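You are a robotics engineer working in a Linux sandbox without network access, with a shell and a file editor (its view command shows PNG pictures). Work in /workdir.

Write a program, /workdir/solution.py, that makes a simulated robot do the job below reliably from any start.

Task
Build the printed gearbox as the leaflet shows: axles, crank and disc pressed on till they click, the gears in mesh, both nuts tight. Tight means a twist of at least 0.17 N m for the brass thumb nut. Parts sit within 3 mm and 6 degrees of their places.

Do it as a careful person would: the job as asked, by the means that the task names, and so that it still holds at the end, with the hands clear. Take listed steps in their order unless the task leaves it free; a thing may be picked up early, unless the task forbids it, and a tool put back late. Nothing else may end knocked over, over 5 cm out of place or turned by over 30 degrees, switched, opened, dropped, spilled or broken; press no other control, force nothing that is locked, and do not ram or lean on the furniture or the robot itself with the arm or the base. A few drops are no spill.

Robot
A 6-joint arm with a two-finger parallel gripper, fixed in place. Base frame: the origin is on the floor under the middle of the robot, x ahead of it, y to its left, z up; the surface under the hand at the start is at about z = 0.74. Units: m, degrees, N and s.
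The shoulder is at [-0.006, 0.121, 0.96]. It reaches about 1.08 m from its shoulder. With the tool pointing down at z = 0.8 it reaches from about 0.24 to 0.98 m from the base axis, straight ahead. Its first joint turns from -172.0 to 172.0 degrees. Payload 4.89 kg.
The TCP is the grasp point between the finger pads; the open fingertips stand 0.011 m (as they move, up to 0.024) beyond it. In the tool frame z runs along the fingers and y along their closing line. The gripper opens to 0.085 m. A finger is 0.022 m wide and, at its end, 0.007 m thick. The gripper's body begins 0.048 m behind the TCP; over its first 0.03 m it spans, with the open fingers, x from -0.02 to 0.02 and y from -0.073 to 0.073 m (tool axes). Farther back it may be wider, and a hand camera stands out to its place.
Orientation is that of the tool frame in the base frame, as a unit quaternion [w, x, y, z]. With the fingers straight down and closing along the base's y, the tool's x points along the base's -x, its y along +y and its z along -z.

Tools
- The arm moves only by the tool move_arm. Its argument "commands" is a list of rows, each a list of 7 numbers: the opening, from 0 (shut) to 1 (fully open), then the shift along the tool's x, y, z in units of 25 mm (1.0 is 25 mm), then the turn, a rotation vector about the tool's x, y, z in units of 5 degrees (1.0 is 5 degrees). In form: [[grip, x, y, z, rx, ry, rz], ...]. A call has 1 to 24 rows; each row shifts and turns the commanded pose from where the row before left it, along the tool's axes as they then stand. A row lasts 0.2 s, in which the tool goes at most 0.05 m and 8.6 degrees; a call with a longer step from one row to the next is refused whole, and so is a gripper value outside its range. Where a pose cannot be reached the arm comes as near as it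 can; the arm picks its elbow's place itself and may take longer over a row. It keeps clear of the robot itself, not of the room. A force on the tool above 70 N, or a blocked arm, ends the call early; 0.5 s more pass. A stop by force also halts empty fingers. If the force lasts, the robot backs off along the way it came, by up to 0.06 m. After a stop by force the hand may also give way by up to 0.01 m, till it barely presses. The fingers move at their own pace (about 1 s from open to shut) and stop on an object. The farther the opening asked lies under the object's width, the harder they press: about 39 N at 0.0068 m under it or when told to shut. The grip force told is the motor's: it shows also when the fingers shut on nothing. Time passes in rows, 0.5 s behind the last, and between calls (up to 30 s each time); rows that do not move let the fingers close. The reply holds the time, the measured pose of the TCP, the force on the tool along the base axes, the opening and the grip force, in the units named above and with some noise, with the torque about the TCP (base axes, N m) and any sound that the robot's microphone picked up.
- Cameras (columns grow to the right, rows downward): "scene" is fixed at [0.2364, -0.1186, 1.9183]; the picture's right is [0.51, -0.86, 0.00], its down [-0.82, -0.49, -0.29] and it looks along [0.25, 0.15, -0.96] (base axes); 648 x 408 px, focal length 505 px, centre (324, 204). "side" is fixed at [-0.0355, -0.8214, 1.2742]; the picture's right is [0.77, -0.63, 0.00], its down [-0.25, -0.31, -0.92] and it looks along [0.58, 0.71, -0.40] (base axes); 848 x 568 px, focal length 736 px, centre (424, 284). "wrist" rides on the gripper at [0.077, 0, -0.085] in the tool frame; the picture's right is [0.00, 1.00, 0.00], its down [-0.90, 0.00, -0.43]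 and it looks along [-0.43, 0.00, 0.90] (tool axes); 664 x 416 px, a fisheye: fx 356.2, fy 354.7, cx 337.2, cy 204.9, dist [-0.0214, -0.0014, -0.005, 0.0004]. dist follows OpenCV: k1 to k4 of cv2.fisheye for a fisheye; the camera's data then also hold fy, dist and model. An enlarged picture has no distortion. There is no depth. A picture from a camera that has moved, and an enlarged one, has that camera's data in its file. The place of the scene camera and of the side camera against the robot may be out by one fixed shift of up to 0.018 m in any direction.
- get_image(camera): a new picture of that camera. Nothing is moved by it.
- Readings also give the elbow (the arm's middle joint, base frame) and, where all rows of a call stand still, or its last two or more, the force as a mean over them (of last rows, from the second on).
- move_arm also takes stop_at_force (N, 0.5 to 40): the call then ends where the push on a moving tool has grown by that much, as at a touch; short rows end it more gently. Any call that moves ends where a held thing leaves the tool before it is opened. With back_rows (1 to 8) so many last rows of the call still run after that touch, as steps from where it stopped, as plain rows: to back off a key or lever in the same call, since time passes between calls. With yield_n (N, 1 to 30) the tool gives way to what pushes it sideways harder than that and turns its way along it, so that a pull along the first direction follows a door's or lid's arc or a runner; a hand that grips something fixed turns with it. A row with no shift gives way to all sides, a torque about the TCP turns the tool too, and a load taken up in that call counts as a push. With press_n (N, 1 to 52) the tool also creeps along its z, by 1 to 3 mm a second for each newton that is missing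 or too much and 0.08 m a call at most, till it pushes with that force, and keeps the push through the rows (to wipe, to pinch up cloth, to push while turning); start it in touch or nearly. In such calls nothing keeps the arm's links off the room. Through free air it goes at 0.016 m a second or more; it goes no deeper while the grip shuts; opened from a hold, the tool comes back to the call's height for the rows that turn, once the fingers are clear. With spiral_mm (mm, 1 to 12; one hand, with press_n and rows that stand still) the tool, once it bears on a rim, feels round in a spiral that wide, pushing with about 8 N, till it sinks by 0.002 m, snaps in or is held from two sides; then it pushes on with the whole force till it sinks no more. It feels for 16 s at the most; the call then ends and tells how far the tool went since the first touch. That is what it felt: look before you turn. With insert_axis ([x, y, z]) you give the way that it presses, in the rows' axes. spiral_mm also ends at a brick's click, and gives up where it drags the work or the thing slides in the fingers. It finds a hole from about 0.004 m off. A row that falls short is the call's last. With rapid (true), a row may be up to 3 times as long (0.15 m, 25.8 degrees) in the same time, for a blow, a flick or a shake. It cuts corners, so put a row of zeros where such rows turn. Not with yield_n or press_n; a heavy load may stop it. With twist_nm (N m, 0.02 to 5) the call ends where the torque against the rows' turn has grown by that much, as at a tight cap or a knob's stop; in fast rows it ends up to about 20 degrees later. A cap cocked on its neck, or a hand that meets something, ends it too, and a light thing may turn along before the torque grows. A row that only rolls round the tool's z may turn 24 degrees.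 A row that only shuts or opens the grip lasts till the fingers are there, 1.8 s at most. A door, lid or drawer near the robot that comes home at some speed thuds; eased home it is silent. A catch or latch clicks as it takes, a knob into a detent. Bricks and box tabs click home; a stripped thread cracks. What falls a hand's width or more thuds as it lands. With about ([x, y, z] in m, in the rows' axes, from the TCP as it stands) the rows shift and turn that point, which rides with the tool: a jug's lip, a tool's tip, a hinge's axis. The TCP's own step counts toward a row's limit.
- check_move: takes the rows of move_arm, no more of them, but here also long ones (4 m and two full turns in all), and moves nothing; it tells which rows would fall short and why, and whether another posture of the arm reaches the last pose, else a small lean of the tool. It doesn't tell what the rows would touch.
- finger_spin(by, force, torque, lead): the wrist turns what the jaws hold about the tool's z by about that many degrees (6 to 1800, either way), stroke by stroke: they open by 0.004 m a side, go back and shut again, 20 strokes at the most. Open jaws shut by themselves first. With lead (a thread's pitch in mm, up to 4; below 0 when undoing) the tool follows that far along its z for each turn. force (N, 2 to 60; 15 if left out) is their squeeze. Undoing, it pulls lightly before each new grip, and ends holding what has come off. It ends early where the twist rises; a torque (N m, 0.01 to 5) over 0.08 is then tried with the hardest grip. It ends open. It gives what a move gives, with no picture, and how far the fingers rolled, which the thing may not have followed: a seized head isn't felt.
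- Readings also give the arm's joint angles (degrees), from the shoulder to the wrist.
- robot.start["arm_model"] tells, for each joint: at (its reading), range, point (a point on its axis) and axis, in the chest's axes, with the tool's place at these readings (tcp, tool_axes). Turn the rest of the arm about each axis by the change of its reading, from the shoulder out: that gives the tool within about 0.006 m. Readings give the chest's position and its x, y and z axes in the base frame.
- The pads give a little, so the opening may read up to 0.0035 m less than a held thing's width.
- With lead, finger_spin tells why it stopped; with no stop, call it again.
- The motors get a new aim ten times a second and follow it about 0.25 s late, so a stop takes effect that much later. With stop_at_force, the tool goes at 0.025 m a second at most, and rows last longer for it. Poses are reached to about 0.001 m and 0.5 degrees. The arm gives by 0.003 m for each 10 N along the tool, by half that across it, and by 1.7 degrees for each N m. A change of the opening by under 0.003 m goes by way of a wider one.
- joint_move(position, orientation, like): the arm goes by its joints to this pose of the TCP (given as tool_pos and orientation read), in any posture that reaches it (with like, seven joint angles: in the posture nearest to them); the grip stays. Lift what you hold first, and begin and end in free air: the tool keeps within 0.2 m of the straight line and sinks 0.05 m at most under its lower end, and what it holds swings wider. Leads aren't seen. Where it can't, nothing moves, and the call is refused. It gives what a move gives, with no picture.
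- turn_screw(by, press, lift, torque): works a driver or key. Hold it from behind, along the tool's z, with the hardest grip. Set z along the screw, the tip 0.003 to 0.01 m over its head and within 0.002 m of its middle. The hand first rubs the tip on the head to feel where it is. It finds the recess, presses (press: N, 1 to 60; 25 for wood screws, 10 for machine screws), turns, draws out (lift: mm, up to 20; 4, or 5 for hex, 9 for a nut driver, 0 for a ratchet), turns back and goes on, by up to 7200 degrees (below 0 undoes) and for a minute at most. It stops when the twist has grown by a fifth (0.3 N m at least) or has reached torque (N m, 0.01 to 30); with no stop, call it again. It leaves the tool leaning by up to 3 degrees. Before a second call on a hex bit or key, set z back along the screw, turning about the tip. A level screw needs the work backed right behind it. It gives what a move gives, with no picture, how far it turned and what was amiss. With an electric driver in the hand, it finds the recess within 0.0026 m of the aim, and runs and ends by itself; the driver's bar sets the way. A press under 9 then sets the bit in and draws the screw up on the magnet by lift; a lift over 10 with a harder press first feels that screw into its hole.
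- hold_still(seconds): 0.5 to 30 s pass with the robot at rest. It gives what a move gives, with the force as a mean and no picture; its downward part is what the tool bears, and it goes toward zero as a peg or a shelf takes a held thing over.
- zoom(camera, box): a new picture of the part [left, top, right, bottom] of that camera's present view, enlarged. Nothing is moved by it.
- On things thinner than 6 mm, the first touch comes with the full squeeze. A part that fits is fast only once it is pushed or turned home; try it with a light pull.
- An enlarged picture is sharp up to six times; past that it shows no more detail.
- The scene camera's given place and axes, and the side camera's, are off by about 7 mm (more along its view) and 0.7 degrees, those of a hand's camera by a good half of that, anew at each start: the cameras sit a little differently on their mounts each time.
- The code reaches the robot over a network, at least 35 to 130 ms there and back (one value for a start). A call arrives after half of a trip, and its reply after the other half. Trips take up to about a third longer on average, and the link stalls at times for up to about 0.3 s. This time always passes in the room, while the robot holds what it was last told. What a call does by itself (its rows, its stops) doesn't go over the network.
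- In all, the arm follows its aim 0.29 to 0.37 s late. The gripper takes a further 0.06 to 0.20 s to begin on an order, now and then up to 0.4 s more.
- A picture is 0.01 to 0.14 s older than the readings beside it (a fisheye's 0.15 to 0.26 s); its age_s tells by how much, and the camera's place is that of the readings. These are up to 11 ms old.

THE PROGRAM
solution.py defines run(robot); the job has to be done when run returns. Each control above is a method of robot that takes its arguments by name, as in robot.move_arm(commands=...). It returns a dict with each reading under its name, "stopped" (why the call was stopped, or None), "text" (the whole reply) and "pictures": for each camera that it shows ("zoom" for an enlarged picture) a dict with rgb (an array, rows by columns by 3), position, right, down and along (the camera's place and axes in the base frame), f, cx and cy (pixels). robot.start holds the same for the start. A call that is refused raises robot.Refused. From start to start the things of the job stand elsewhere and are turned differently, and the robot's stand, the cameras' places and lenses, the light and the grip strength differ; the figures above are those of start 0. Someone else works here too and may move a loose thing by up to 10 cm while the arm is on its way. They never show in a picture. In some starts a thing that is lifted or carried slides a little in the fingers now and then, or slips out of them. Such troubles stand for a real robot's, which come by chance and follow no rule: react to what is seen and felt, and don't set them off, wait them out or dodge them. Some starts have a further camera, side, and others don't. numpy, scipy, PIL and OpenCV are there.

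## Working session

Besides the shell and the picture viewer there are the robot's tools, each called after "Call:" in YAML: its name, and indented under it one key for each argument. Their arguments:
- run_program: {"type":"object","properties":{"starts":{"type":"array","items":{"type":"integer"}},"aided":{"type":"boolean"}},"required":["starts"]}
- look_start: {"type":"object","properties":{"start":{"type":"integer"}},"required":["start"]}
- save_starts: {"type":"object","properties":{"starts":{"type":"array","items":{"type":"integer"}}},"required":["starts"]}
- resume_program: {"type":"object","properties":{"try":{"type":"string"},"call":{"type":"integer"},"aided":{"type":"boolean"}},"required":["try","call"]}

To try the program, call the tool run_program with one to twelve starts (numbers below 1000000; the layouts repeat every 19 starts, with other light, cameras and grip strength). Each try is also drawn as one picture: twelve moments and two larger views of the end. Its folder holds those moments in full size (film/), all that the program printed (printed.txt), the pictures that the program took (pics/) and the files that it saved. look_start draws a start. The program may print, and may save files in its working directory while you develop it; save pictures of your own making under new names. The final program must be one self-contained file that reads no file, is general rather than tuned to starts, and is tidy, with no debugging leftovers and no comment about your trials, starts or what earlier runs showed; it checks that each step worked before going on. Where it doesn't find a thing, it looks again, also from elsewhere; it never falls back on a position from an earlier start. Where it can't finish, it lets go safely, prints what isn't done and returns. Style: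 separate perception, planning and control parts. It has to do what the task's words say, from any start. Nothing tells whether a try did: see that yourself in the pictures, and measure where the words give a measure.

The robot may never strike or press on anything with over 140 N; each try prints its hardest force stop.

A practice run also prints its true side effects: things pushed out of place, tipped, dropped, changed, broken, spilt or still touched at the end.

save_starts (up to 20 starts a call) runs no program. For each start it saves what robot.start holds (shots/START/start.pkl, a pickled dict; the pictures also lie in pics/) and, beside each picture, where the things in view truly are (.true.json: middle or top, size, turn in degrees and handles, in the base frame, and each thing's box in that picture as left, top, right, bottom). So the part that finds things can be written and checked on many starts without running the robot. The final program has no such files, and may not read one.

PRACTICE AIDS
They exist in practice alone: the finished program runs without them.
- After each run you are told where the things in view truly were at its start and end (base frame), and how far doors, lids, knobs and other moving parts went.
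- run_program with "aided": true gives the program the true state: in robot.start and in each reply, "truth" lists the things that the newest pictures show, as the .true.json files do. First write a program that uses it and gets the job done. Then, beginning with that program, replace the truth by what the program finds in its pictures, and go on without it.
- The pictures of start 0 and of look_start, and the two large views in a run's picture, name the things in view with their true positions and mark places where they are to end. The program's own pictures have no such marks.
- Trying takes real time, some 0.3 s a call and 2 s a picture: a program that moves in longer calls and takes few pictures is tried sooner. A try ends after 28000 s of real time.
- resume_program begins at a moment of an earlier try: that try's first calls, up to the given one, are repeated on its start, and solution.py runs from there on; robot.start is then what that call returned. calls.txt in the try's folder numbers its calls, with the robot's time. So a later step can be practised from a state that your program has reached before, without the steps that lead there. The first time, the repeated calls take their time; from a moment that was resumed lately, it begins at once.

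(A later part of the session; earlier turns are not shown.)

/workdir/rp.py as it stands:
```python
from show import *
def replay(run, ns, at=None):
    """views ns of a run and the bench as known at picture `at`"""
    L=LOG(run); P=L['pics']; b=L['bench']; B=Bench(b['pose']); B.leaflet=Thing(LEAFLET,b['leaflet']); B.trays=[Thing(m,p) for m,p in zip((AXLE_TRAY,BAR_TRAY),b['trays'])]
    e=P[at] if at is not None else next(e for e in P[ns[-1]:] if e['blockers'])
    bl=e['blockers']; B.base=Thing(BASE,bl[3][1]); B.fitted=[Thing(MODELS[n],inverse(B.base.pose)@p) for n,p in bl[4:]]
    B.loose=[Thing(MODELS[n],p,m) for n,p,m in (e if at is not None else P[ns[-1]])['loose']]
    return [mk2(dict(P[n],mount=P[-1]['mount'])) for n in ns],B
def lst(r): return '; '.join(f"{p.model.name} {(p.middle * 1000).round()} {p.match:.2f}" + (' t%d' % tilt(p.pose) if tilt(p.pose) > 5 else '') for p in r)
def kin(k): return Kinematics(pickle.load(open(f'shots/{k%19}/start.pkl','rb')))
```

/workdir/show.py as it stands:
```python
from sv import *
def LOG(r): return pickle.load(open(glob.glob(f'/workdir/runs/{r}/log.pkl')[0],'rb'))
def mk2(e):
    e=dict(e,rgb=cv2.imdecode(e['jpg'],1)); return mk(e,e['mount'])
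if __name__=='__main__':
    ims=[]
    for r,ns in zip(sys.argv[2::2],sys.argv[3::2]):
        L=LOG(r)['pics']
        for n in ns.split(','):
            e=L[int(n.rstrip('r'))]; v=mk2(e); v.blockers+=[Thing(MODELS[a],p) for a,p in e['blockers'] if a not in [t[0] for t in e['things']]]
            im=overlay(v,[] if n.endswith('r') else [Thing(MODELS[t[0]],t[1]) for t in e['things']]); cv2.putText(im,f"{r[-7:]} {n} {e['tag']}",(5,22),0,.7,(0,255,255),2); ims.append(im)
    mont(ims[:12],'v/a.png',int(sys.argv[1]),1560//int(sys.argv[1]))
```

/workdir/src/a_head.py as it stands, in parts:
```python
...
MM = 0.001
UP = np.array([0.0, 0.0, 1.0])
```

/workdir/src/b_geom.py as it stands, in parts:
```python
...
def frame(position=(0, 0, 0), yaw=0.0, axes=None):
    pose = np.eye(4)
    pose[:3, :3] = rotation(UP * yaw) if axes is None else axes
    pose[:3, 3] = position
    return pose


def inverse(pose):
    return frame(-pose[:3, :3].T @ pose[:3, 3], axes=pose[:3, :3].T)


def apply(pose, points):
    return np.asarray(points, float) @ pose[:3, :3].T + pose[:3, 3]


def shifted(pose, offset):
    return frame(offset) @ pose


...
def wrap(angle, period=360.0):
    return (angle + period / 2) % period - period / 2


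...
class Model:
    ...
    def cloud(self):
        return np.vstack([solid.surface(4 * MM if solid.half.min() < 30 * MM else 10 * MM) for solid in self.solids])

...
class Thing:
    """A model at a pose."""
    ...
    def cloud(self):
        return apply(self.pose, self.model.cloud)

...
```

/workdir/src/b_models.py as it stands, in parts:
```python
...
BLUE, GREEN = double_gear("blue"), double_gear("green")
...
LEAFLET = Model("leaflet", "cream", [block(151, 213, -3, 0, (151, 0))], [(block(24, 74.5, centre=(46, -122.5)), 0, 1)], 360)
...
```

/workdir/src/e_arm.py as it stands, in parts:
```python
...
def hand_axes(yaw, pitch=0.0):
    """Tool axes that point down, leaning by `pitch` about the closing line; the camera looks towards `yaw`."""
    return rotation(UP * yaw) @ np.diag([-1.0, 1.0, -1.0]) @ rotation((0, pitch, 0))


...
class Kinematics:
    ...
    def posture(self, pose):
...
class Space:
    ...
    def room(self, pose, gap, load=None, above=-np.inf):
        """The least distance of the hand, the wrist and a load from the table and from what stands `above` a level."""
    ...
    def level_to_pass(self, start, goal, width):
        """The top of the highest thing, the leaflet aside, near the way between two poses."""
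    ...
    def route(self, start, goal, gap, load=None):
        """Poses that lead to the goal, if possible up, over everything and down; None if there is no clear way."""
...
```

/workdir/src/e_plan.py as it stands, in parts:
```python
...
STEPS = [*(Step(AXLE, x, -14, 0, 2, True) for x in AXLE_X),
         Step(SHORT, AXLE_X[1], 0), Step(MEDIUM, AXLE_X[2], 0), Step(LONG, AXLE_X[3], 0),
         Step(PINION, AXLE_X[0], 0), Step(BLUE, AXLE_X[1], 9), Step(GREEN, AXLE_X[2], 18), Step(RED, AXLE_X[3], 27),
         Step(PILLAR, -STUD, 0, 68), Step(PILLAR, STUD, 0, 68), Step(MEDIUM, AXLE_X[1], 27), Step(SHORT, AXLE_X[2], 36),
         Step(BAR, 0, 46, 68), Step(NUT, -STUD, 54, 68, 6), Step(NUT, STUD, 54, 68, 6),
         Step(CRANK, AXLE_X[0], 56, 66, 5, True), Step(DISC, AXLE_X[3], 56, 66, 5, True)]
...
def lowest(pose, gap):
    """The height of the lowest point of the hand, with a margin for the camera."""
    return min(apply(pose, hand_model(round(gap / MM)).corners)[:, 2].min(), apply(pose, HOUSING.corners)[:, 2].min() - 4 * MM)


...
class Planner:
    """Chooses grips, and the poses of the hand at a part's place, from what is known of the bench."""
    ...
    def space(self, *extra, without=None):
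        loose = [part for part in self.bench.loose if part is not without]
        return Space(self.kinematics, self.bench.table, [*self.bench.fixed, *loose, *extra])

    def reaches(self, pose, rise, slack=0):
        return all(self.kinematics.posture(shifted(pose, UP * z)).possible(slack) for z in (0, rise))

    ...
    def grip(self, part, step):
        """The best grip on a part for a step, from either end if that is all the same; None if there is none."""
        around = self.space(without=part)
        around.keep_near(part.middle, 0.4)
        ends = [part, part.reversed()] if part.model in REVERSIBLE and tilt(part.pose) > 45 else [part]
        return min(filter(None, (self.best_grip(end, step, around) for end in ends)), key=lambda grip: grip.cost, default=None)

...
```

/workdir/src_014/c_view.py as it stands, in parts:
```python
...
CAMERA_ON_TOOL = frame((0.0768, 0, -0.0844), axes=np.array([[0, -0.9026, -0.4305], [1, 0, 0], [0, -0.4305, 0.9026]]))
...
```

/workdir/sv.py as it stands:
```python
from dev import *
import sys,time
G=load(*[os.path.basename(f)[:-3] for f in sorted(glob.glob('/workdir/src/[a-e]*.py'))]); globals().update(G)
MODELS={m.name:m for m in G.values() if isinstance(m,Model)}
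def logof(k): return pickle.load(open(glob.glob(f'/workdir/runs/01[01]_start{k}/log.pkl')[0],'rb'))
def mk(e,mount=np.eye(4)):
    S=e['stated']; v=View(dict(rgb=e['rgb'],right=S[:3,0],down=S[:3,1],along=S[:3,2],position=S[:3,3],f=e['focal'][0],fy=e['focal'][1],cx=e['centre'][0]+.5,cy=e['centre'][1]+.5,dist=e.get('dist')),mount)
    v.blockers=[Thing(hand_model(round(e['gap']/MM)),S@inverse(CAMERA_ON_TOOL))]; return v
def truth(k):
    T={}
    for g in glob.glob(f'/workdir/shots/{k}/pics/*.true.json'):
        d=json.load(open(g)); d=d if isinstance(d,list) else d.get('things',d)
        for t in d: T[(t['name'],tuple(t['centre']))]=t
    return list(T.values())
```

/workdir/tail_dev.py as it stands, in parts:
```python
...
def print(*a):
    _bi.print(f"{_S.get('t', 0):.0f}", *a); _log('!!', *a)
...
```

```bash
cd /workdir; cat > t50.py <<'EOF'
from rp import *
import time
views,B=replay('016_start7',[78,79],at=79)
K=kin(7); P=Planner(K,B)
print(lst(B.loose))
e=LOG('016_start7')['pics'][78]
part=Thing(BLUE,e['things'][-1][1],.8)
B.loose=[p for p in B.loose if p.model is not BLUE]+[part]
g=P.grip(part,STEPS[8]); print(g.pose.round(3),g.cost,g.opening)
rise=part.cloud[:,2].max()+8*MM-lowest(g.pose,g.width)
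goal=shifted(g.pose,UP*rise)
start=views[1].stated@inverse(CAMERA_ON_TOOL)
S=P.space()
print('start',start[:3,3],K.posture(start),S.room(start,g.opening))
print('goal',goal[:3,3],K.posture(goal),S.room(goal,g.opening))
print(S.level_to_pass(start,goal,.12))
for z in np.arange(0,.2,.02):
    p=shifted(goal,UP*z); q=shifted(start,UP*z); print(z,round(S.room(p,g.opening)*1000,1),round(K.posture(p).stretch,3),round(S.room(q,g.opening)*1000,1),round(K.posture(q).stretch,3))
print(S.route(start,goal,g.opening) is not None)
EOF
python t50.py; python show.py 2 016_start7 78,79
```

```text
disc [448.  -4. 751.] 0.93; thumb nut [749.  56. 745.] 0.92; bridge bar [ 678. -185.  761.] 0.92; medium spacer [682.  10. 748.] 0.88; thumb nut [627. 330. 751.] 0.87; pillar [777. 386. 762.] 0.86; crank [451. 124. 759.] 0.81; pillar [357. 374. 762.] 0.76; short spacer [600. 401. 750.] 0.74; green gear [ 458. -106.  748.] 0.57; output gear [ 315. -250.  759.] 0.52
[[-0.683  0.731  0.     0.862]
 [ 0.731  0.683  0.    -0.143]
 [ 0.     0.    -1.     0.773]
 [ 0.     0.     0.     1.   ]] 6.068409546503372 0.0414
start [ 0.8756 -0.1644  0.8475] Posture(swivel=np.float64(-22.09422450434677), roll=np.float64(27.650108927544533), stretch=np.float64(0.941237473447397), reach=np.float64(0.8651168506005338), skew=np.float64(4.839848098160302), wrist=array([[ 0.9023, -0.1973,  1.0857],
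       [ 0.8108, -0.1602,  1.1011],
       [ 0.763 , -0.2779,  1.1011]])) 0.03
goal [ 0.8615 -0.1431  0.7886] Posture(swivel=np.float64(-19.590284728601745), roll=np.float64(27.363818601349013), stretch=np.float64(0.8649952337296802), reach=np.float64(0.8142055927424877), skew=np.float64(0.0), wrist=array([[ 0.8615, -0.1431,  1.0305],
       [ 0.7674, -0.1095,  1.0305],
       [ 0.7248, -0.2292,  1.0305]])) 0.007759470392483455
0.7650828331670184
0.0 7.8 0.865 30.0 0.941
0.02 1.7 0.868 27.9 0.946
0.04 -4.2 0.871 24.6 0.951
0.06 -4.2 0.875 21.9 0.957
0.08 -4.2 0.88 22.5 0.964
0.1 -0.2 0.886 26.6 0.971
0.12 5.4 0.892 30.0 0.979
0.14 13.1 0.898 30.0 0.987
0.16 20.8 0.906 30.0 0.996
0.18 28.6 0.914 30.0 1.005
False
```

View /workdir/v/a.png

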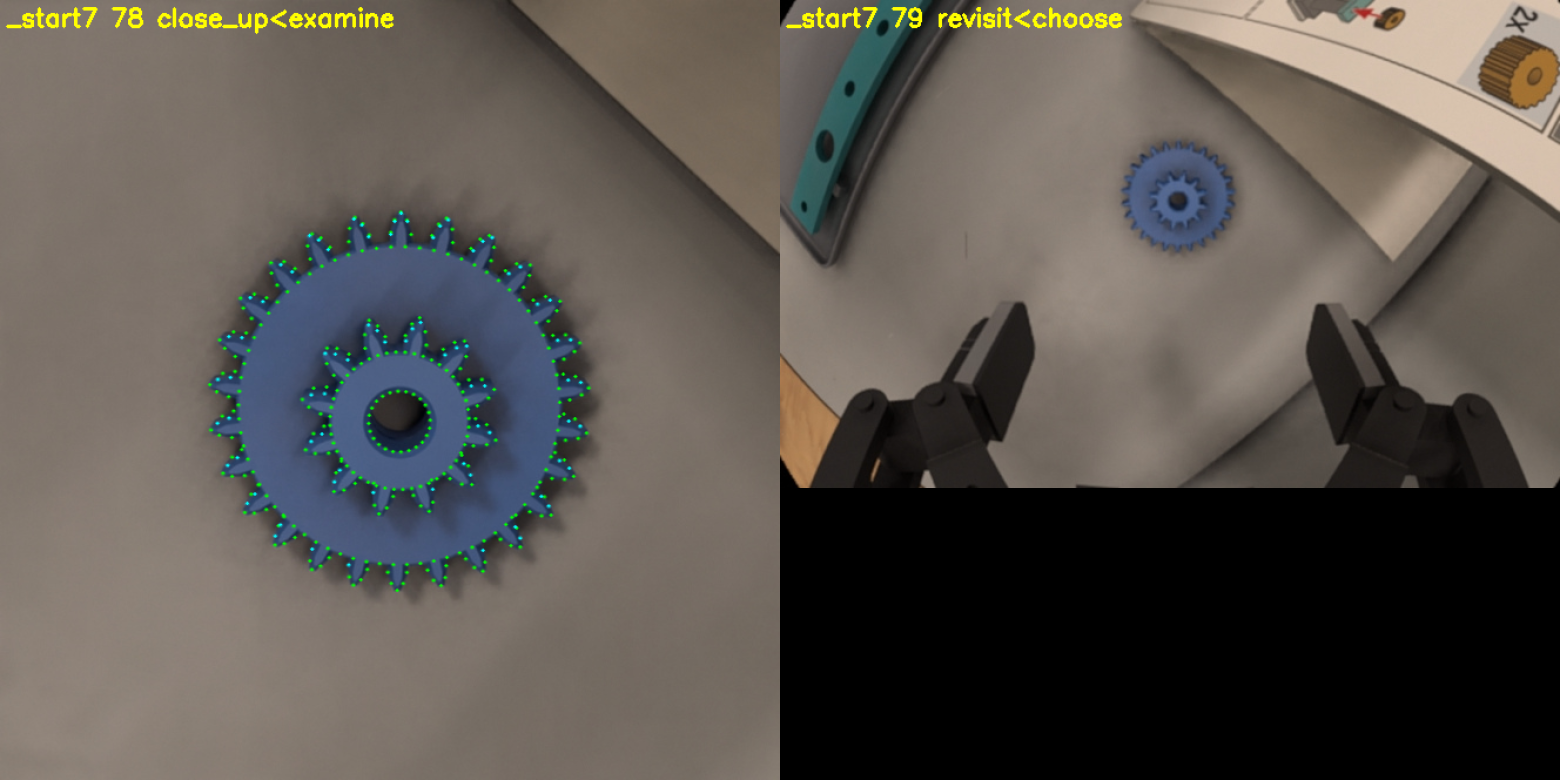

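```bash
cd /workdir; cat >> t50.py <<'EOF'
print('leaflet',B.leaflet.pose.round(3)); print(apply(B.leaflet.pose,LEAFLET.corners).round(3))
around=P.space(without=part)
for yaw in part.yaw+np.arange(15,360,30):
  out=[]
  for pitch in (0,-8,8,-16,16,-24,24):
    pose=frame(g.pose[:3,3],axes=hand_axes(yaw,pitch))
    out.append(f"{P.reaches(pose,.04):d}:"+'/'.join('%d'%(1000*around.room(shifted(pose,UP*z),.041,above=.74)) for z in (0,.03,.06,.09)))
  print(round(wrap(yaw)),round(K.posture(pose).roll),out)
EOF
python t50.py | tail -26
```

```text
0.18 28.6 0.914 30.0 1.005
False
leaflet [[ 0.5    0.006 -0.866  0.79 ]
 [-0.003  1.     0.005  0.121]
 [ 0.866  0.     0.5    0.739]
 [ 0.     0.     0.     1.   ]]
[[ 0.791 -0.092  0.738]
 [ 0.789 -0.092  0.739]
 [ 0.794  0.334  0.738]
 [ 0.791  0.334  0.739]
 [ 0.942 -0.093  0.999]
 [ 0.94  -0.093  1.001]
 [ 0.945  0.333  0.999]
 [ 0.942  0.333  1.001]]
103 -119 ['1:-12/-3/11/16', '1:-5/1/14/28', '1:-12/-3/7/5', '1:7/7/18/30', '1:-17/-9/-2/-4', '1:20/20/26/30', '1:-25/-14/-10/-11']
133 -151 ['1:3/1/-4/-4', '1:5/13/4/0', '1:0/-5/-9/-7', '1:9/18/15/7', '1:-7/-11/-13/-9', '1:14/21/24/14', '1:-9/-18/-16/-9']
163 177 ['0:-3/-11/-10/-6', '0:3/-8/-9/-6', '0:-10/-13/-10/-5', '0:1/0/-7/-6', '0:-15/-14/-10/0', '0:10/12/-1/-6', '0:-17/-16/-6/0']
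-167 146 ['1:-11/-11/-3/7', '1:-11/-13/-7/4', '1:-9/-9/-2/8', '1:-32/-19/-13/0', '1:-8/-5/0/11', '0:-37/-29/-17/-9', '1:-7/0/2/14']
-137 112 ['1:-5/-4/-10/-19', '1:-11/-1/-9/-11', '1:-1/-11/-18/-14', '1:-41/-24/-10/-10', '1:-4/-11/-10/-2', '1:-66/-45/-27/-16', '1:-2/-6/3/14']
-107 79 ['1:-12/-20/-13/-4', '1:-10/-17/-20/-8', '1:-18/-17/-6/2', '1:-24/-16/-20/-14', '1:-21/-10/-2/11', '1:-41/-30/-18/-21', '1:-8/-5/5/20']
-77 49 ['1:-9/2/15/16', '1:-11/0/7/5', '1:-8/3/16/28', '1:-17/-9/-2/-4', '1:-6/5/19/30', '1:-25/-14/-10/-11', '1:-1/10/23/30']
-47 23 ['1:8/1/-4/-4', '1:0/-5/-9/-7', '1:11/13/4/0', '1:-7/-11/-13/-9', '1:10/23/15/7', '1:-9/-18/-16/-9', '1:13/23/24/14']
-17 -2 ['1:-3/-11/-10/-6', '1:-10/-13/-10/-5', '1:3/-8/-9/-6', '1:-15/-14/-10/0', '1:1/0/-7/-6', '1:-17/-16/-6/0', '0:10/12/-1/-6']
13 -27 ['1:-11/-11/-3/7', '1:-9/-9/-2/10', '1:-11/-13/-7/3', '1:-8/-5/0/12', '1:-32/-19/-13/0', '1:-7/0/2/14', '0:-37/-29/-17/-9']
43 -54 ['1:-7/-11/-7/3', '1:-3/-4/6/17', '1:-11/-10/-16/-9', '1:3/9/15/18', '1:-41/-24/-10/-16', '1:9/13/18/17', '1:-66/-45/-27/-16']
73 -85 ['1:-16/-11/-7/3', '1:-3/0/5/12', '1:-13/-16/-12/-3', '1:9/14/19/26', '1:-24/-16/-16/-7', '1:24/29/25/26', '1:-41/-30/-18/-14']
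```

```bash
cd /workdir; grep -n -E '!!|=====|TRUTH|anyhow|stray|resting| grip | fit ' runs/016_start17/trace.txt | cut -c1-220 | head -70
```

```text
40:   66.7 resting 25s disc [ 682. -255.  757.] 0.95; pillar [520. 155. 762.] 0.95; short spacer [725. 266. 750.] 0.87; medium spacer [579. 285. 748.] 0.87; short spacer [868. 325. 744.] 0.87; long spacer [599. 403. 753.
41:   66.7 ===== 0 the axle at x = -58 mm
44:  102.0  fit axle [814.7 215.2 745.3] yaw 0.0 tilt 0.0 m 0.87
46:  102.0  grip 0s pitch 0 yaw 0 held [ 0.  0. 69.] w 0.008 o 0.022 direct True cost 0.0
56:  113.2 !! INDUCED DROP axle row 12 of 19
58:  119.0 !! the axle at x = -58 mm: it slipped out of the fingers
63:  127.3    TRUTH [816. 395. 781.] t0 y-90.0; [816. 335. 781.] t0 y-90.0; [816. 275. 781.] t0 y-90.0
69:  136.0 resting 19s axle [ 819. -142.  749.] 0.66 t90; axle [ 813. -352.  749.] 0.59 t90; axle [671. -57. 765.] 0.53 t90; axle [ 637. -181.  743.] 0.50 t90; axle [638. -56. 765.] 0.48 t90; axle [582. 102. 765.] 0.48 t
72:  162.3  fit axle [ 819.2 -390.8  749.3] yaw 90.0 tilt 90.0 m 0.00
75:  166.3  fit axle [677.3 -91.2 765.3] yaw -260.2 tilt 90.0 m 0.46
78:  170.0  fit axle [678.  -94.2 765.3] yaw -260.2 tilt 90.0 m 0.43
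81:  175.7  fit axle [677.5 -91.1 765.3] yaw -260.2 tilt 90.0 m 0.30
82:  175.7  fit axle [677.5 -91.1 765.3] yaw -260.2 tilt 90.0 m 0.30
83:  175.7  anyhow 4s axle [678.2 -90.3 772.8] yaw -80.2 tilt 89.9 m 0.41
86:  184.5  fit axle [814.7 275.2 745.3] yaw 0.0 tilt 0.0 m 0.84
88:  184.5  grip 0s pitch 0 yaw 15 held [ 0.  0. 69.] w 0.008 o 0.022 direct True cost 0.0
95:  193.5    TRUTH [816. 395. 781.] t0 y-90.0; [816. 335. 781.] t0 y-90.0; [816. 276. 781.] t1 y-90.0
100:  200.6    TRUTH [816. 395. 781.] t0 y-90.0; [816. 335. 781.] t0 y-90.0; [646. -40. 876.] t0 y174.0
105:  202.9    TRUTH [816. 395. 781.] t0 y-90.0; [816. 335. 781.] t0 y-90.0; [646. -40. 810.] t0 y174.0
120:  223.7    TRUTH [816. 395. 781.] t0 y-90.0; [816. 335. 781.] t0 y-90.0; [646. -40. 783.] t0 y176.0
124:  223.7 ===== 1 the axle at x = -19 mm
127:  228.3  fit axle [814.9 335.1 745.3] yaw 0.0 tilt 0.0 m 0.80
129:  228.3  grip 0s pitch 0 yaw 15 held [ 0.  0. 69.] w 0.008 o 0.022 direct True cost 0.0
139:  239.9 !! INDUCED DROP axle row 16 of 21
141:  246.7 !! the axle at x = -19 mm: it slipped out of the fingers
146:  255.1    TRUTH [816. 395. 781.] t0 y-90.0; [588. -21. 757.] t114 y113.0; [646. -40. 783.] t0 y176.0
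152:  263.8 resting 11s axle [ 771. -144.  743.] 0.72 t90; axle [652. -67. 765.] 0.59 t90; axle [640. 224. 743.] 0.57 t90
155:  281.9  fit axle [629.7 -95.3 765.3] yaw 52.7 tilt 90.0 m 0.77
158:  285.7  fit axle [632.  -95.5 765.3] yaw 54.4 tilt 90.0 m 0.57
161:  291.5  fit axle [632.1 -95.5 765.3] yaw 54.5 tilt 90.0 m 0.56
162:  291.5  fit axle [632.  -95.5 765.3] yaw 54.5 tilt 90.0 m 0.55
163:  291.5  anyhow 4s axle [632.  -95.5 765.3] yaw 54.5 tilt 90.0 m 0.55
166:  300.6  fit axle [814.7 394.9 745.3] yaw 0.0 tilt 0.0 m 0.80
168:  300.6  grip 0s pitch 0 yaw 15 held [ 0.  0. 69.] w 0.008 o 0.022 direct True cost 0.0
179:  317.5    TRUTH [639.  -2. 878.] t0 y175.0; [588. -21. 757.] t114 y113.0; [646. -40. 783.] t0 y176.0
184:  319.9    TRUTH [639.  -2. 809.] t0 y175.0; [588. -21. 757.] t114 y113.0; [646. -40. 783.] t0 y176.0
198:  337.8    TRUTH [639.  -2. 783.] t0 y175.0; [588. -21. 757.] t114 y113.0; [646. -40. 783.] t0 y176.0
202:  337.8 ===== 2 the axle at x = 19 mm
209:  350.3  fit axle [678.4 -94.1 765.3] yaw -260.6 tilt 90.0 m 0.22
210:  350.3  anyhow 4s axle [669.3 -21.5 767.7] yaw -260.0 tilt 90.5 m 0.45
213:  350.3  grip 7s pitch 50 yaw -80 held [28.4  0.  62.7] w 0.008 o 0.015 direct True cost 14.7
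220:  371.1 !! the axle at x = 19 mm: the fingers did not shut on it as they should
230:  390.4  fit axle [666.8 -21.9 765.3] yaw -70.3 tilt 90.0 m 0.20
231:  390.4  anyhow 4s axle [681.4 -90.5 767.3] yaw -80.9 tilt 90.1 m 0.46
234:  390.4  grip 8s pitch 24 yaw -80 held [54.7  0.  48. ] w 0.008 o 0.015 direct True cost 18.4
241:  412.0 !! the axle at x = 19 mm: the fingers did not shut on it as they should
251:  430.5  fit axle [690.6 -87.7 765.3] yaw -248.8 tilt 90.0 m 0.23
252:  430.5  anyhow 4s axle [681.1 -90.5 768.5] yaw -81.3 tilt 90.1 m 0.47
255:  430.5  grip 8s pitch 50 yaw -80 held [28.8  0.  62.3] w 0.008 o 0.015 direct True cost 18.6
262:  452.7 !! the axle at x = 19 mm: the fingers did not shut on it as they should
272:  471.9  fit axle [666.7 -21.9 765.3] yaw -70.2 tilt 90.0 m 0.20
273:  471.9  anyhow 4s axle [669.3 -21.4 767.8] yaw -80.5 tilt 90.3 m 0.46
276:  471.9  grip 9s pitch 24 yaw -80 held [54.9  0.  47.6] w 0.008 o 0.015 direct True cost 22.5
283:  494.5 !! the axle at x = 19 mm: the fingers did not shut on it as they should
293:  512.9  fit axle [668.8 -24.8 765.3] yaw -83.0 tilt 90.0 m 0.23
294:  512.9  anyhow 4s axle [681.  -90.5 768.6] yaw -260.3 tilt 89.9 m 0.47
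297:  512.9  grip 8s pitch 50 yaw -80 held [29.1  0.  62.1] w 0.008 o 0.015 direct True cost 22.7
304:  535.7 !! the axle at x = 19 mm: the fingers did not shut on it as they should
314:  554.8  fit axle [667.4 -21.9 765.3] yaw -70.8 tilt 90.0 m 0.20
315:  554.8  anyhow 4s axle [681.6 -90.3 766.9] yaw -76.8 tilt 89.5 m 0.46
318:  554.8  grip 8s pitch 24 yaw -80 held [54.8 -0.  47.8] w 0.008 o 0.015 direct True cost 26.3
325:  576.5 !! the axle at x = 19 mm: the fingers did not shut on it as they should
335:  595.2  fit axle [690.4 -87.8 765.3] yaw -248.9 tilt 90.0 m 0.23
336:  595.2  anyhow 4s axle [681.1 -90.3 768. ] yaw -260.0 tilt 90.4 m 0.47
339:  595.2  grip 8s pitch 50 yaw -80 held [28.2  0.  62.8] w 0.008 o 0.015 direct True cost 26.7
346:  617.7 !! the axle at x = 19 mm: the fingers did not shut on it as they should
356:  636.9  fit axle [666.3 -22.3 765.3] yaw -69.7 tilt 90.0 m 0.22
357:  636.9  anyhow 5s axle [681.2 -90.5 767.9] yaw -259.9 tilt 90.4 m 0.48
360:  636.9  grip 8s pitch 24 yaw -80 held [54.7  0.  47.9] w 0.008 o 0.015 direct True cost 30.5
367:  659.4 !! the axle at x = 19 mm: the fingers did not shut on it as they should
```

```bash
cd /workdir; cat src/c_view.py; grep -E 'pic ' runs/016_start17/trace.txt | awk '$1>119 && $1<400' | cut -c1-60 | tr -s ' ' | tr '\n' ';'
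```

```text
# ======================================================================== perception

CAMERA_ON_TOOL = frame((0.0768, 0, -0.0844), axes=np.array([[0, -0.9026, -0.4305], [1, 0, 0], [0, -0.4305, 0.9026]]))
TABLE = 0.74                               # its height, till the pictures tell it better
BENCH_TOP = ((-0.48, 0.33), (-0.33, 0.92))  # its extent along x and y of the bench frame
LIKELY, SURE = 0.4, 0.7                    # matches at which a part counts as seen
HUES = {"red": (-15, 11), "orange": (11, 32), "yellow": (32, 70), "green": (100, 160), "teal": (170, 202),
        "blue": (203, 240), "purple": (245, 300)}


def mount_error(numbers):
    return frame(numbers[:3], axes=rotation(numbers[3:]))


class View:
    """A picture with its camera; `blockers` are things that may hide what is looked for."""

    def __init__(self, picture, mount=np.eye(4)):
        self.rgb = picture["rgb"]
        left, _, right = np.linalg.svd(np.array([picture["right"], picture["down"], picture["along"]], float).T)
        self.stated = frame(picture["position"], axes=left @ right)
        self.focal = np.array([picture["f"], picture.get("fy", picture["f"])])
        self.centre = np.array([picture["cx"], picture["cy"]]) - 0.5
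        self.fisheye = picture.get("dist")
        self.size = np.array(self.rgb.shape[1::-1])
        self.blockers = []
        self.contrasts = {}
        self.remount(mount)

    def remount(self, mount):
        self.pose = self.stated @ mount
        self.eye = self.pose[:3, 3]

    def behind(self, things):
        """The same view with further blockers."""
        twin = copy(self)
        twin.blockers, twin.features = [*self.blockers, *things], self.features
        return twin

    def bend(self, angle):
        square, (first, second, third, fourth) = angle * angle, self.fisheye
        return angle * (1 + square * (first + square * (second + square * (third + square * fourth))))

    def project(self, points):
        local = (points - self.eye) @ self.pose[:3, :3]
        if self.fisheye is None:
            scale = 1 / np.maximum(local[..., 2], 1e-4)
        else:
            across = np.sqrt(local[..., 0] ** 2 + local[..., 1] ** 2) + 1e-9
            scale = self.bend(np.minimum(np.arctan2(across, local[..., 2]), 1.5)) / across
        return local[..., :2] * scale[..., None] * self.focal + self.centre

    def at_height(self, pixels, z):
        """Where the rays through the pixels meet the level z."""
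        flat = (np.asarray(pixels, float) - self.centre) / self.focal
        if self.fisheye is not None:
            bent = length(flat)[..., None] + 1e-9
            angles = np.linspace(0, 1.4, 200)
            flat = flat / bent * np.tan(np.interp(bent, self.bend(angles), angles))
        rays = np.concatenate([flat, np.ones_like(flat[..., :1])], -1) @ self.pose[:3, :3].T
        return self.eye + rays * (z - self.eye[2]) / np.minimum(rays[..., 2:], -1e-3)

    def pixel(self, point):
        """The length that one pixel covers at a point."""
        return length(point - self.eye) / self.focal[0]

    def shows(self, points):
        """Which of the points lie in the picture with no blocker before them."""
        pixels = self.project(points)
        shown = ((pixels > 3) & (pixels < self.size - 4)).all(-1)
        for blocker in self.blockers:
            if shown.any():
                shown[shown] = ~blocker.hides(points[shown], self.eye)
        return shown

    def balanced(self):
        """The picture with its colour cast taken out."""
        image = cv2.GaussianBlur(self.rgb.astype(np.float32), (0, 0), 0.8)
        some = image[::6, ::6].reshape(-1, 3) + 1
        grey = some[(some.min(1) > 0.78 * some.max(1)) & (some.min(1) > 35)]
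        cast = np.median(grey / grey.mean(1, keepdims=True), axis=0) if len(grey) > 50 else np.ones(3)
        return image / cast.astype(np.float32)

    @cached_property
    def features(self):
        """Brightness and two colour differences, all free of the exposure."""
        red, green, blue = cv2.split(self.balanced())
        level = (red + green + blue) / 3 + 20
        return cv2.merge([np.log(level), (red - green) / level, ((red + green) / 2 - blue) / level])

    @cached_property
    def colours(self):
        """A mask for each colour; white and black are what stands out from the grey around it."""
        hue, saturation, value = cv2.split(cv2.cvtColor(self.balanced() / 255, cv2.COLOR_RGB2HSV))
        vivid = (saturation > 0.22) & (value > 0.1)
        masks = {name: vivid & ((hue - first) % 360 < last - first) for name, (first, last) in HUES.items()}
        level, shrink = self.features[..., 0], 180 / self.focal[0]
        around = cv2.medianBlur((cv2.resize(level, None, fx=shrink, fy=shrink) * 40).astype(np.uint8), 31)
        lighter = level - cv2.resize(around.astype(np.float32) / 40, level.shape[::-1])
        return {**masks, "white": ~vivid & ((lighter > 0.08) | (self.rgb.min(2) > 245)), "black": ~vivid & (lighter < -0.2),
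                "steel": ~vivid & (abs(lighter) > 0.12)}

    def patches(self, colour):
        """The pixels of each patch of a colour, both as it is and with its thin parts cut off."""
        found = []
        for width in (2, round(self.focal[0] / 50)):
            brush = cv2.getStructuringElement(cv2.MORPH_ELLIPSE, (width, width))
            mask = cv2.morphologyEx(self.colours[colour].astype(np.uint8), cv2.MORPH_OPEN, brush)
            _, labels, boxes, _ = cv2.connectedComponentsWithStats(mask)
            found += [np.argwhere(labels[top:top + high, left:left + wide] == label)[:, ::-1] + (left, top)
                      for label, (left, top, wide, high, area) in enumerate(boxes) if label and area >= 20]
        return found

    def sample(self, image, pixels):
        if not pixels.size:
            return np.zeros((*pixels.shape[:2], 3))
        return cv2.remap(image, pixels.astype(np.float32), None, cv2.INTER_LINEAR, borderMode=cv2.BORDER_REPLICATE)

    def contrast(self, level):
        """Edge strength (0 to 255) in eight directions, in a picture reduced by 2 ** level."""
        if level not in self.contrasts:
            image = self.features
            for _ in range(level):
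                image = cv2.pyrDown(image)
            across, down = cv2.Sobel(image, -1, 1, 0) / 4, cv2.Sobel(image, -1, 0, 1) / 4
            xx, xy, yy = (across * across).sum(2), (across * down).sum(2), (down * down).sum(2)
            strength = np.sqrt(xx + yy)
            strength *= 255 / (strength + 0.08)
            angle = np.arctan2(2 * xy, xx - yy)
            self.contrasts[level] = np.stack([(strength * np.maximum(np.cos(angle - k * np.pi / 4), 0)).astype(np.uint8)
                                              for k in range(8)])
        return self.contrasts[level]

    def edges(self, thing):
        """The edges of a thing that show: points, their pixels, normals in the picture and weights."""
        points, tangents, weights = thing.model.edges(apply(inverse(thing.pose), self.eye))
        points, tangents = apply(thing.pose, points), tangents @ thing.pose[:3, :3].T
        shown = self.shows(points) & ~thing.hides(points, self.eye)
        points, pixels = points[shown], self.project(points[shown])
        along = self.project(points + tangents[shown] * 1e-4) - pixels
        normals = along[:, ::-1] * [1, -1] / (length(along)[:, None] + 1e-12)
        return points, pixels, normals, weights[shown]

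    def nearest_edges(self, pixels, normals, reach):
        """For each pixel, the offset along its normal to the likeliest edge within reach, and its contrast."""
        steps = np.arange(-np.ceil(reach) - 1.5, np.ceil(reach) + 1.6, 0.5)
        profile = self.sample(self.features, pixels[:, None] + normals[:, None] * steps[:, None])
        slope = length(profile[:, 4:] - profile[:, :-4])
        before, peak, after = slope[:, :-2], slope[:, 1:-1], slope[:, 2:]
        steps = steps[3:-3]
        merit = np.where((peak >= before) & (peak >= after), peak, 0)
        best = (merit / (merit + 0.15) * np.exp(-0.7 * (steps / reach) ** 2)).argmax(1)
        pick = np.arange(len(best)), best
        curve = np.minimum(before[pick] - 2 * peak[pick] + after[pick], -1e-6)
        return steps[best] + 0.25 * np.clip((before[pick] - after[pick]) / curve, -2, 2), merit[pick]


def certainty(contrast):
    return np.clip((contrast - 0.015) / 0.05, 0, 1)


def sweep(views, thing, offsets, step, way=None):
    """How well the thing's edges (with `way`, those across that direction) meet the pictures' at each offset."""
    total, weight = np.zeros(len(offsets)), 1e-9
    for view in views:
        points, pixels, normals, weights = view.edges(thing)
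        if len(points) < 8:
            continue
        if way is not None:
            moves = view.project(points + way * 1e-4) - pixels
            weights = weights * ((moves * normals).sum(1) / length(moves)) ** 2
        some = np.unique(np.linspace(0, len(points) - 1, 80 if way is None else 240).astype(int))
        level = int(np.clip(np.round(np.log2(step / view.pixel(points[len(points) // 2]) / 1.2)), 0, 4))
        contrast = view.contrast(level)
        planes = np.round(np.arctan2(normals[some, 1], normals[some, 0]) * 8 / np.pi).astype(int) % 8
        where = np.round(view.project(points[some] + offsets[:, None]) / 2 ** level).astype(int)
        columns, rows = where[..., 0].clip(0, contrast.shape[2] - 1), where[..., 1].clip(0, contrast.shape[1] - 1)
        total += contrast[planes, rows, columns] @ weights[some] * len(points) / len(some) / 255
        weight += weights.sum()
    return total / weight


def grid(reach, step, axes=((1, 0, 0), (0, 1, 0))):
    """Offsets that fill a disc in the plane of two axes."""
    run = np.arange(-np.ceil(reach / step), np.ceil(reach / step) + 0.5) * step
    flat = np.stack(np.meshgrid(run, run), -1).reshape(-1, 2)
    return flat[length(flat) <= reach + step / 2] @ np.array(axes, float)


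def search(views, things, offsets, step):
    """The best of several trial poses, each shifted by all the offsets."""
    best = None
    for thing in things:
        scores = sweep(views, thing, offsets, step)
        if best is None or scores.max() > best.match:
            best = Thing(thing.model, shifted(thing.pose, offsets[scores.argmax()]), scores.max())
    return best


def slide(view, things, way, low, high):
    """The best of several trial poses, each moved along a line; staying put has the benefit of the doubt."""
    runs = np.arange(low, high, 0.4 * MM)
    scores = np.array([sweep([view], thing, runs[:, None] * way, 0.2 * MM, way) for thing in things])
    scores *= np.where(abs(runs) < MM, 1.25, 1)
    best, run = np.unravel_index(scores.argmax(), scores.shape)
    return Thing(things[best].model, shifted(things[best].pose, runs[run] * way), scores.max())


def refine(views, thing, freedom, reach=2 * MM, axes=np.eye(3)):
    """Fits a thing to the edges near it. `freedom` gives the expected shift (mm) and turn about `axes`."""
    scale = np.array(freedom, float) * np.r_[[MM] * 3, [np.pi / 180] * 3]
    moved = np.zeros(6)
    for share in (1, 1, 0.6, 0.4, 0.25, 0.15, 0.15):
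        rows, errors, weights, widths = [np.zeros((0, 6))], [[]], [[]], [[]]
        for view in views:
            points, pixels, normals, weight = view.edges(thing)
            if len(points) < 4:
                continue
            span = max(2.0, reach * share / view.pixel(thing.middle))
            offset, contrast = view.nearest_edges(pixels, normals, span)
            pull = np.stack([((view.project(points + axis * 1e-5) - pixels) * normals).sum(1) for axis in axes.T], 1) * 1e5
            rows.append(np.hstack([pull, np.cross((points - thing.middle) @ axes, pull)]) * scale)
            errors.append(offset)
            weights.append(weight * certainty(contrast) * 0.3)
            widths.append(np.full(len(offset), span / 2.5))
        rows, errors, weights, widths = map(np.concatenate, (rows, errors, weights, widths))
        step = np.zeros(6)
        for _ in range(4):
            trust = weights / (1 + ((errors - rows @ step) / widths) ** 2) / widths ** 2
            step = np.linalg.solve(rows.T @ (rows * trust[:, None]) + np.eye(6), rows.T @ (errors * trust) - moved)
        moved += step
        step *= scale
        thing = thing.at(shifted(turned(thing.pose, axes @ np.degrees(step[3:]), thing.middle), axes @ step[:3]))
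    thing.match = agreement(views, thing)
    return thing


def agreement(views, thing, slack=0.35 * MM):
    """The share of the thing's visible edges that the pictures show in their places."""
    met, total = 0.0, 3.0
    for view in views:
        _, pixels, normals, weights = view.edges(thing)
        if len(pixels):
            span = max(1.2, slack / view.pixel(thing.middle))
            offset, contrast = view.nearest_edges(pixels, normals, span)
            _, lengthwise = view.nearest_edges(pixels, normals[:, ::-1] * [1, -1], 0.5)
            met += (weights * certainty(contrast) * (abs(offset) <= span) * (contrast > lengthwise)).sum()
            total += weights.sum()
    return met / total


def calibrate(views, base):
    """The error of the camera's mount, and the base, from pictures of the base taken from many sides."""
    def assume(numbers):
        for view in views:
            view.remount(mount_error(numbers[4:]))
        return base.at(frame(numbers[:3], numbers[3]))

    def misses(numbers):
        pose = assume(numbers).pose
        return np.concatenate([((view.project(apply(pose, points)) - pixels) * normals).sum(1) * weights
                               for view, (points, pixels, normals, weights) in zip(views, seen)]
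                              + [numbers[4:7] / (5 * MM), numbers[7:] / 0.4])

    numbers = np.r_[base.position, base.yaw, np.zeros(6)]
    trials = [base.at(frame(base.position, base.yaw + turn)) for turn in (-1.5, 0, 1.5)]
    for stage, reach in enumerate((1.5, 2, 1.5, 1, 0.6, 0.6)):
        common, seen = assume(numbers), []
        for view in views:
            guess = common
            if stage == 0:
                guess = refine([view], search([view], trials, grid(12 * MM, MM), MM), (2, 2, 6, 0, 0, 1))
            points, pixels, normals, weights = view.edges(guess)
            offsets, contrast = view.nearest_edges(pixels, normals, max(2.0, reach * MM / view.pixel(guess.middle)))
            seen.append((apply(inverse(guess.pose), points), pixels + normals * offsets[:, None], normals,
                         (weights > 0.5) * certainty(contrast)))
        numbers = least_squares(misses, numbers, loss="cauchy", f_scale=0.6 * reach,
                                x_scale=[MM] * 3 + [0.1] + [MM] * 3 + [0.1] * 3).x
    base = assume(numbers)
    base.match = agreement(views, base)
    return mount_error(numbers[4:]), base
 127.3 pic 22 scan<scan_around; 130.8 pic 23 scan<scan_around; 136.0 pic 24 scan<scan_around; 162.3 pic 25 close_up<examine; 166.3 pic 26 close_up<examine; 170.0 pic 27 close_up<examine; 175.7 pic 28 close_up<examine; 184.5 pic 29 close_up<examine; 184.5 pic 30 revisit<choose; 189.2 pic 31 grasp<fetch; 193.5 pic 32 grasp<fetch; 200.6 pic 33 sight<line_up; 202.9 pic 34 sight<line_up; 223.7 pic 35 on_pin<inspect; 228.3 pic 36 close_up<examine; 228.3 pic 37 revisit<choose; 233.4 pic 38 grasp<fetch; 237.7 pic 39 grasp<fetch; 255.1 pic 40 scan<scan_around; 258.5 pic 41 scan<scan_around; 263.8 pic 42 scan<scan_around; 281.9 pic 43 close_up<examine;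 285.7 pic 44 close_up<examine; 291.5 pic 45 close_up<examine; 300.6 pic 46 close_up<examine; 300.6 pic 47 revisit<choose; 305.7 pic 48 grasp<fetch; 310.1 pic 49 grasp<fetch; 317.5 pic 50 sight<line_up; 319.9 pic 51 sight<line_up; 337.8 pic 52 on_pin<inspect; 341.6 pic 53 close_up<examine; 345.0 pic 54 close_up<examine; 350.3 pic 55 close_up<examine; 350.3 pic 56 revisit<choose; 367.5 pic 57 grasp<fetch; 381.7 pic 58 close_up<examine; 385.1 pic 59 close_up<examine; 390.4 pic 60 close_up<examine; 390.4 pic 61 revisit<choose;
```

```bash
cd /workdir; python show.py 3 016_start17 22r,23r,24r,40r,41r,42r,26,43,55
```

```text
(no output)
```

View /workdir/v/a.png

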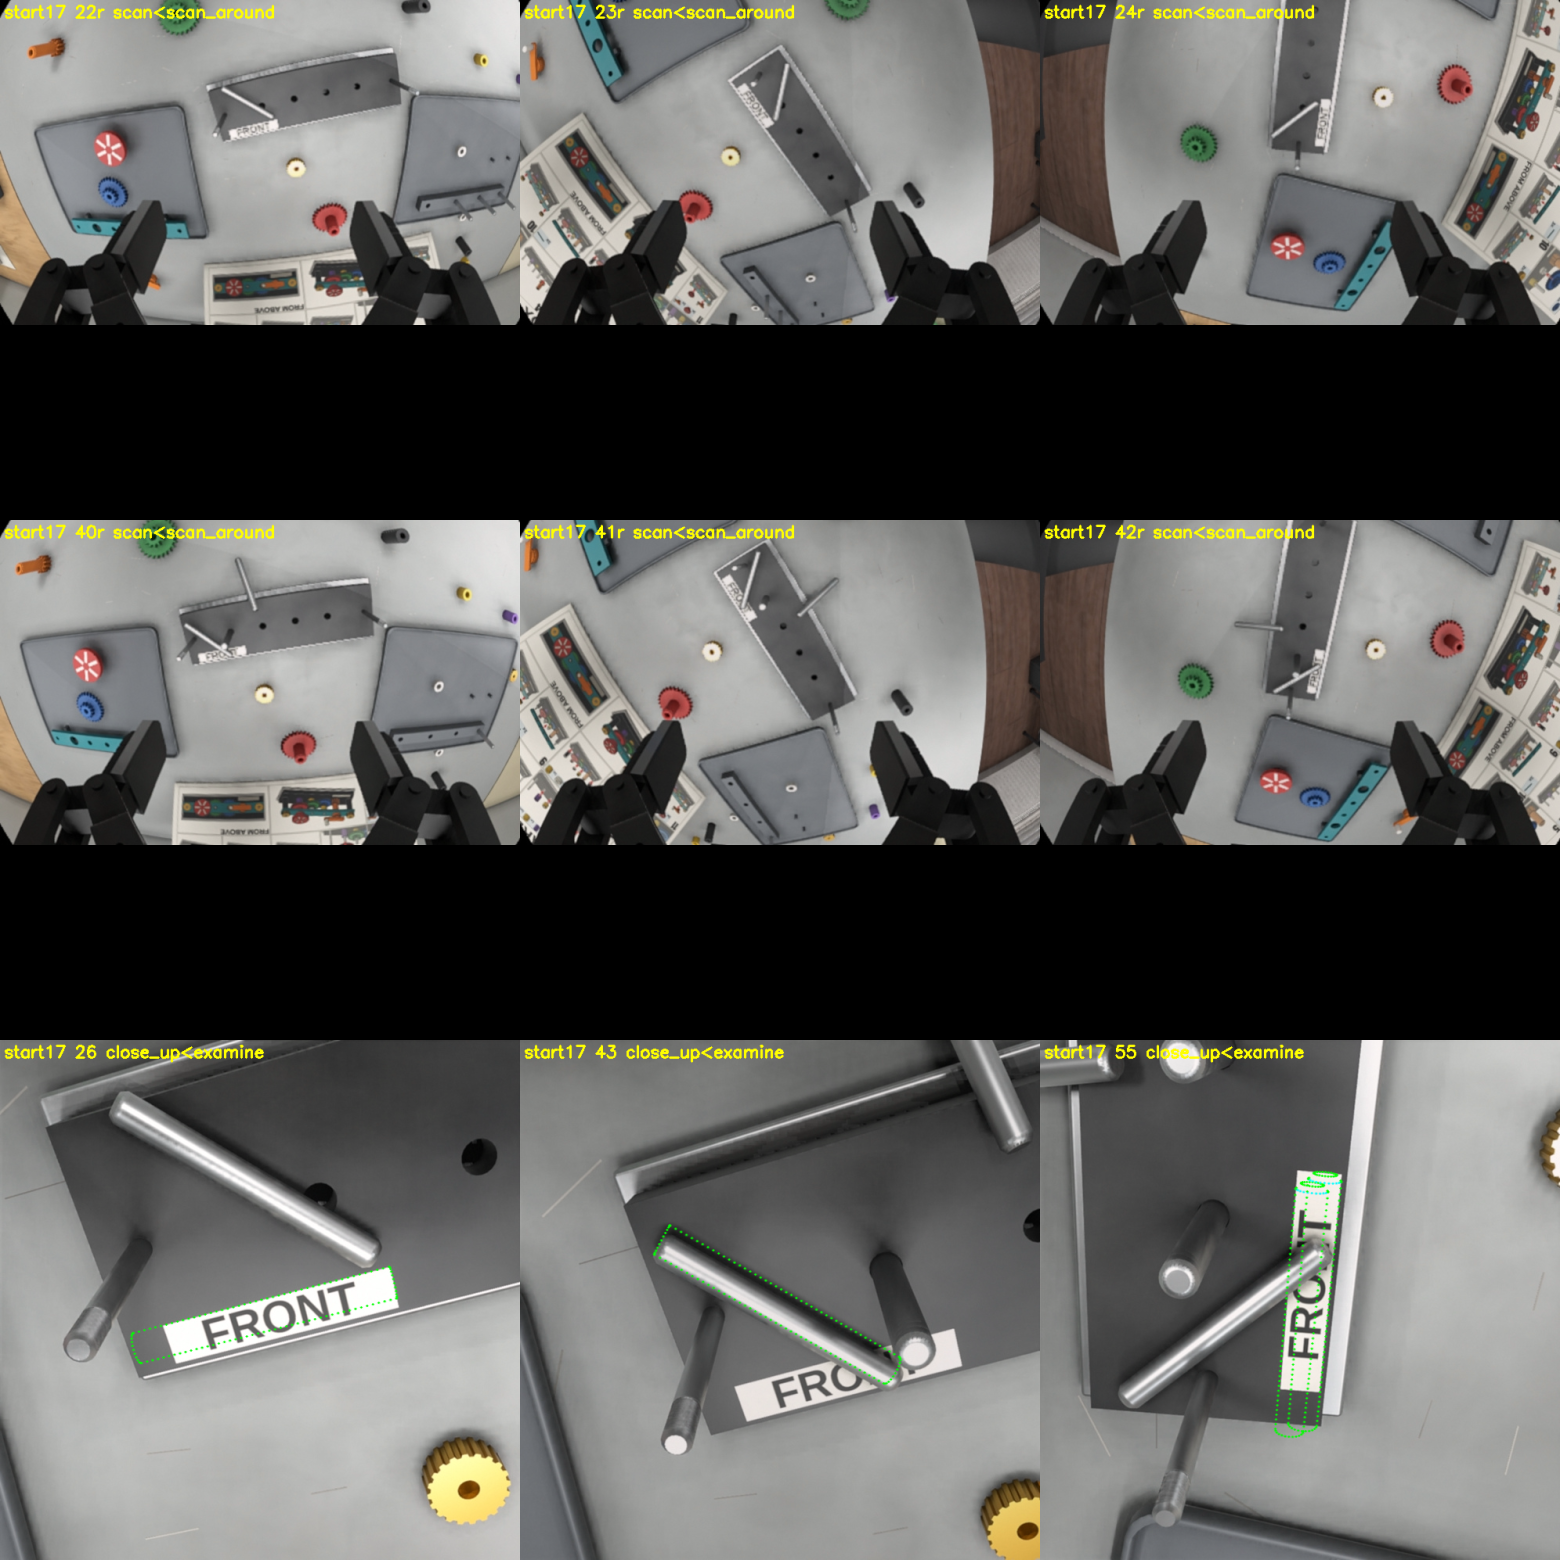

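```bash
cd /workdir; ls runs | tr '\n' ' '; echo; for d in runs/01[2-5]_*; do n=$(grep -c '=====' $d/trace.txt 2>/dev/null); echo "$d steps $n slid $(grep -c SLID $d/trace.txt 2>/dev/null) :: $(grep -E '!!' $d/trace.txt 2>/dev/null| cut -c1-100 | tr -s ' ' | head -4 | tr '\n' '|')"; done
```

```text
002_start0 003_start0 004_start0 004_start1 004_start4 005_start0 005_start1 005_start4 006_start0 007_start0 008_start0 009_start0 010_start0 010_start1 010_start2 010_start3 010_start4 010_start5 010_start6 010_start7 010_start8 010_start9 011_start10 011_start11 011_start12 011_start13 011_start14 011_start15 011_start16 011_start17 011_start18 012_start0 012_start2 012_start3 012_start4 014_start1 014_start2 014_start3 014_start4 014_start6 014_start7 014_start8 014_start9 015_start10 015_start11 015_start12 015_start13 015_start14 015_start15 015_start16 015_start5 016_start0 016_start1 016_start16 016_start17 016_start18 016_start2 016_start3 016_start7 
runs/012_start0 steps 12 slid 0 ::  574.8 !! the pillar at x = -104 mm: there is no way to its place| 576.8 !! the pillar at x = -104 mm: there is no way to its place| 578.0 !! the pillar at x = -104 mm: there is no way to its place| 579.2 !! the pillar at x = -104 mm: there is no way to its place|
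runs/012_start2 steps 1 slid 5 ::  143.5 !! the axle at x = -58 mm: it did not click| 162.9 !! the axle at x = -58 mm: it did not click| 184.7 !! the axle at x = -58 mm: it did not click| 206.7 !! the axle at x = -58 mm: it did not click|
runs/012_start3 steps 18 slid 4 ::  1018.0 !! the thumb nut at x = 104 mm: it did not come tight| 1110.7 !! the thumb nut at x = 104 mm: no thumb nut was found| 1194.4 !! the thumb nut at x = 104 mm: no thumb nut was found| 1278.4 !! the thumb nut at x = 104 mm: no thumb nut was found|
runs/012_start4 steps 2 slid 4 ::  185.8 !! the axle at x = -19 mm: it did not click| 210.2 !! the axle at x = -19 mm: it did not click| 231.6 !! the axle at x = -19 mm: it did not click| 253.0 !! the axle at x = -19 mm: it did not click|
runs/014_start1 steps 3 slid 5 ::  244.5 !! the axle at x = 19 mm: it stuck 19 mm above its place| 254.4 !! the axle at x = 19 mm: it could not be lined up| 337.7 !! the axle at x = 19 mm: it does not show on its pin| 427.9 !! the axle at x = 19 mm: it stuck 10 mm above its place|
runs/014_start2 steps 4 slid 2 ::  284.7 !! the axle at x = 58 mm: it stuck 13 mm above its place| 354.1 !! the axle at x = 58 mm: it does not show on its pin| 424.2 !! the axle at x = 58 mm: no axle can be gripped| 441.2 !! the axle at x = 58 mm: no axle can be gripped|
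runs/014_start3 steps 3 slid 6 ::  137.3 !! the axle at x = -58 mm: it sits 12 mm too high| 169.0 !! the axle at x = -58 mm: it stuck 12 mm above its place| 225.1 !! the axle at x = -58 mm: it stuck 23 mm above its place| 235.2 !! the axle at x = -58 mm: it could not be lined up|
runs/014_start4 steps 20 slid 1 ::  295.8 !! the medium spacer at x = 19 mm: the medium spacer is no longer there| 1738.7 !! the thumb nut at x = 104 mm: it did not come tight| 2229.2 !! the thumb nut at x = 104 mm: it did not come tight| 2371.6 !! The gearbox is built.|
runs/014_start6 steps 20 slid 0 ::  554.4 !! the output gear at x = 58 mm: the output gear is no longer there| 1320.8 !! The gearbox is built.|
runs/014_start7 steps 1 slid 5 ::  179.7 !! the axle at x = -58 mm: it stuck 16 mm above its place| 237.4 !! the axle at x = -58 mm: it stuck 9 mm above its place| 298.3 !! the axle at x = -58 mm: it stuck 7 mm above its place| 308.4 !! the axle at x = -58 mm: it could not be lined up|
runs/014_start8 steps 3 slid 5 ::  164.2 !! the axle at x = -58 mm: it stuck 14 mm above its place| 174.2 !! the axle at x = -58 mm: it could not be lined up| 257.2 !! the axle at x = -58 mm: it does not show on its pin| 410.8 !! the axle at x = -19 mm: it does not show on its pin|
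runs/014_start9 steps 4 slid 1 ::  172.1 !! the axle at x = -58 mm: it stuck 16 mm above its place| 326.4 !! the axle at x = 58 mm: the axle slipped out of the fingers| 417.4 !! the axle at x = 58 mm: there is no way to look at the axle| 441.7 !! the axle at x = 58 mm: there is no way to look at the axle|
runs/015_start10 steps 20 slid 1 ::  142.3 !! the axle at x = -58 mm: it sits 12 mm too high| 1283.4 !! The gearbox is built.|
runs/015_start11 steps 20 slid 3 ::  494.4 !! the output gear at x = 58 mm: the hand was stopped on its way| 1219.4 !! The gearbox is built.|
runs/015_start12 steps 20 slid 1 ::  1221.3 !! the disc at x = 58 mm: it is no longer where it was| 1227.2 !! the disc at x = 58 mm: it is no longer where it was| 1281.1 !! The gearbox is built.|
runs/015_start13 steps 20 slid 2 ::  1201.8 !! The gearbox is built.|
runs/015_start14 steps 20 slid 5 ::  1328.2 !! The gearbox is built.|
runs/015_start15 steps 20 slid 3 ::  1239.0 !! The gearbox is built.|
runs/015_start16 steps 5 slid 4 ::  264.5 !! the short spacer at x = -19 mm: it is no longer where it was| 386.5 !! the short spacer at x = -19 mm: it is no longer where it was| 439.5 !! the short spacer at x = -19 mm: it is no longer where it was| 484.5 !! the short spacer at x = -19 mm: it is no longer where it was|
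runs/015_start5 steps 20 slid 4 ::  1302.2 !! The gearbox is built.|
```

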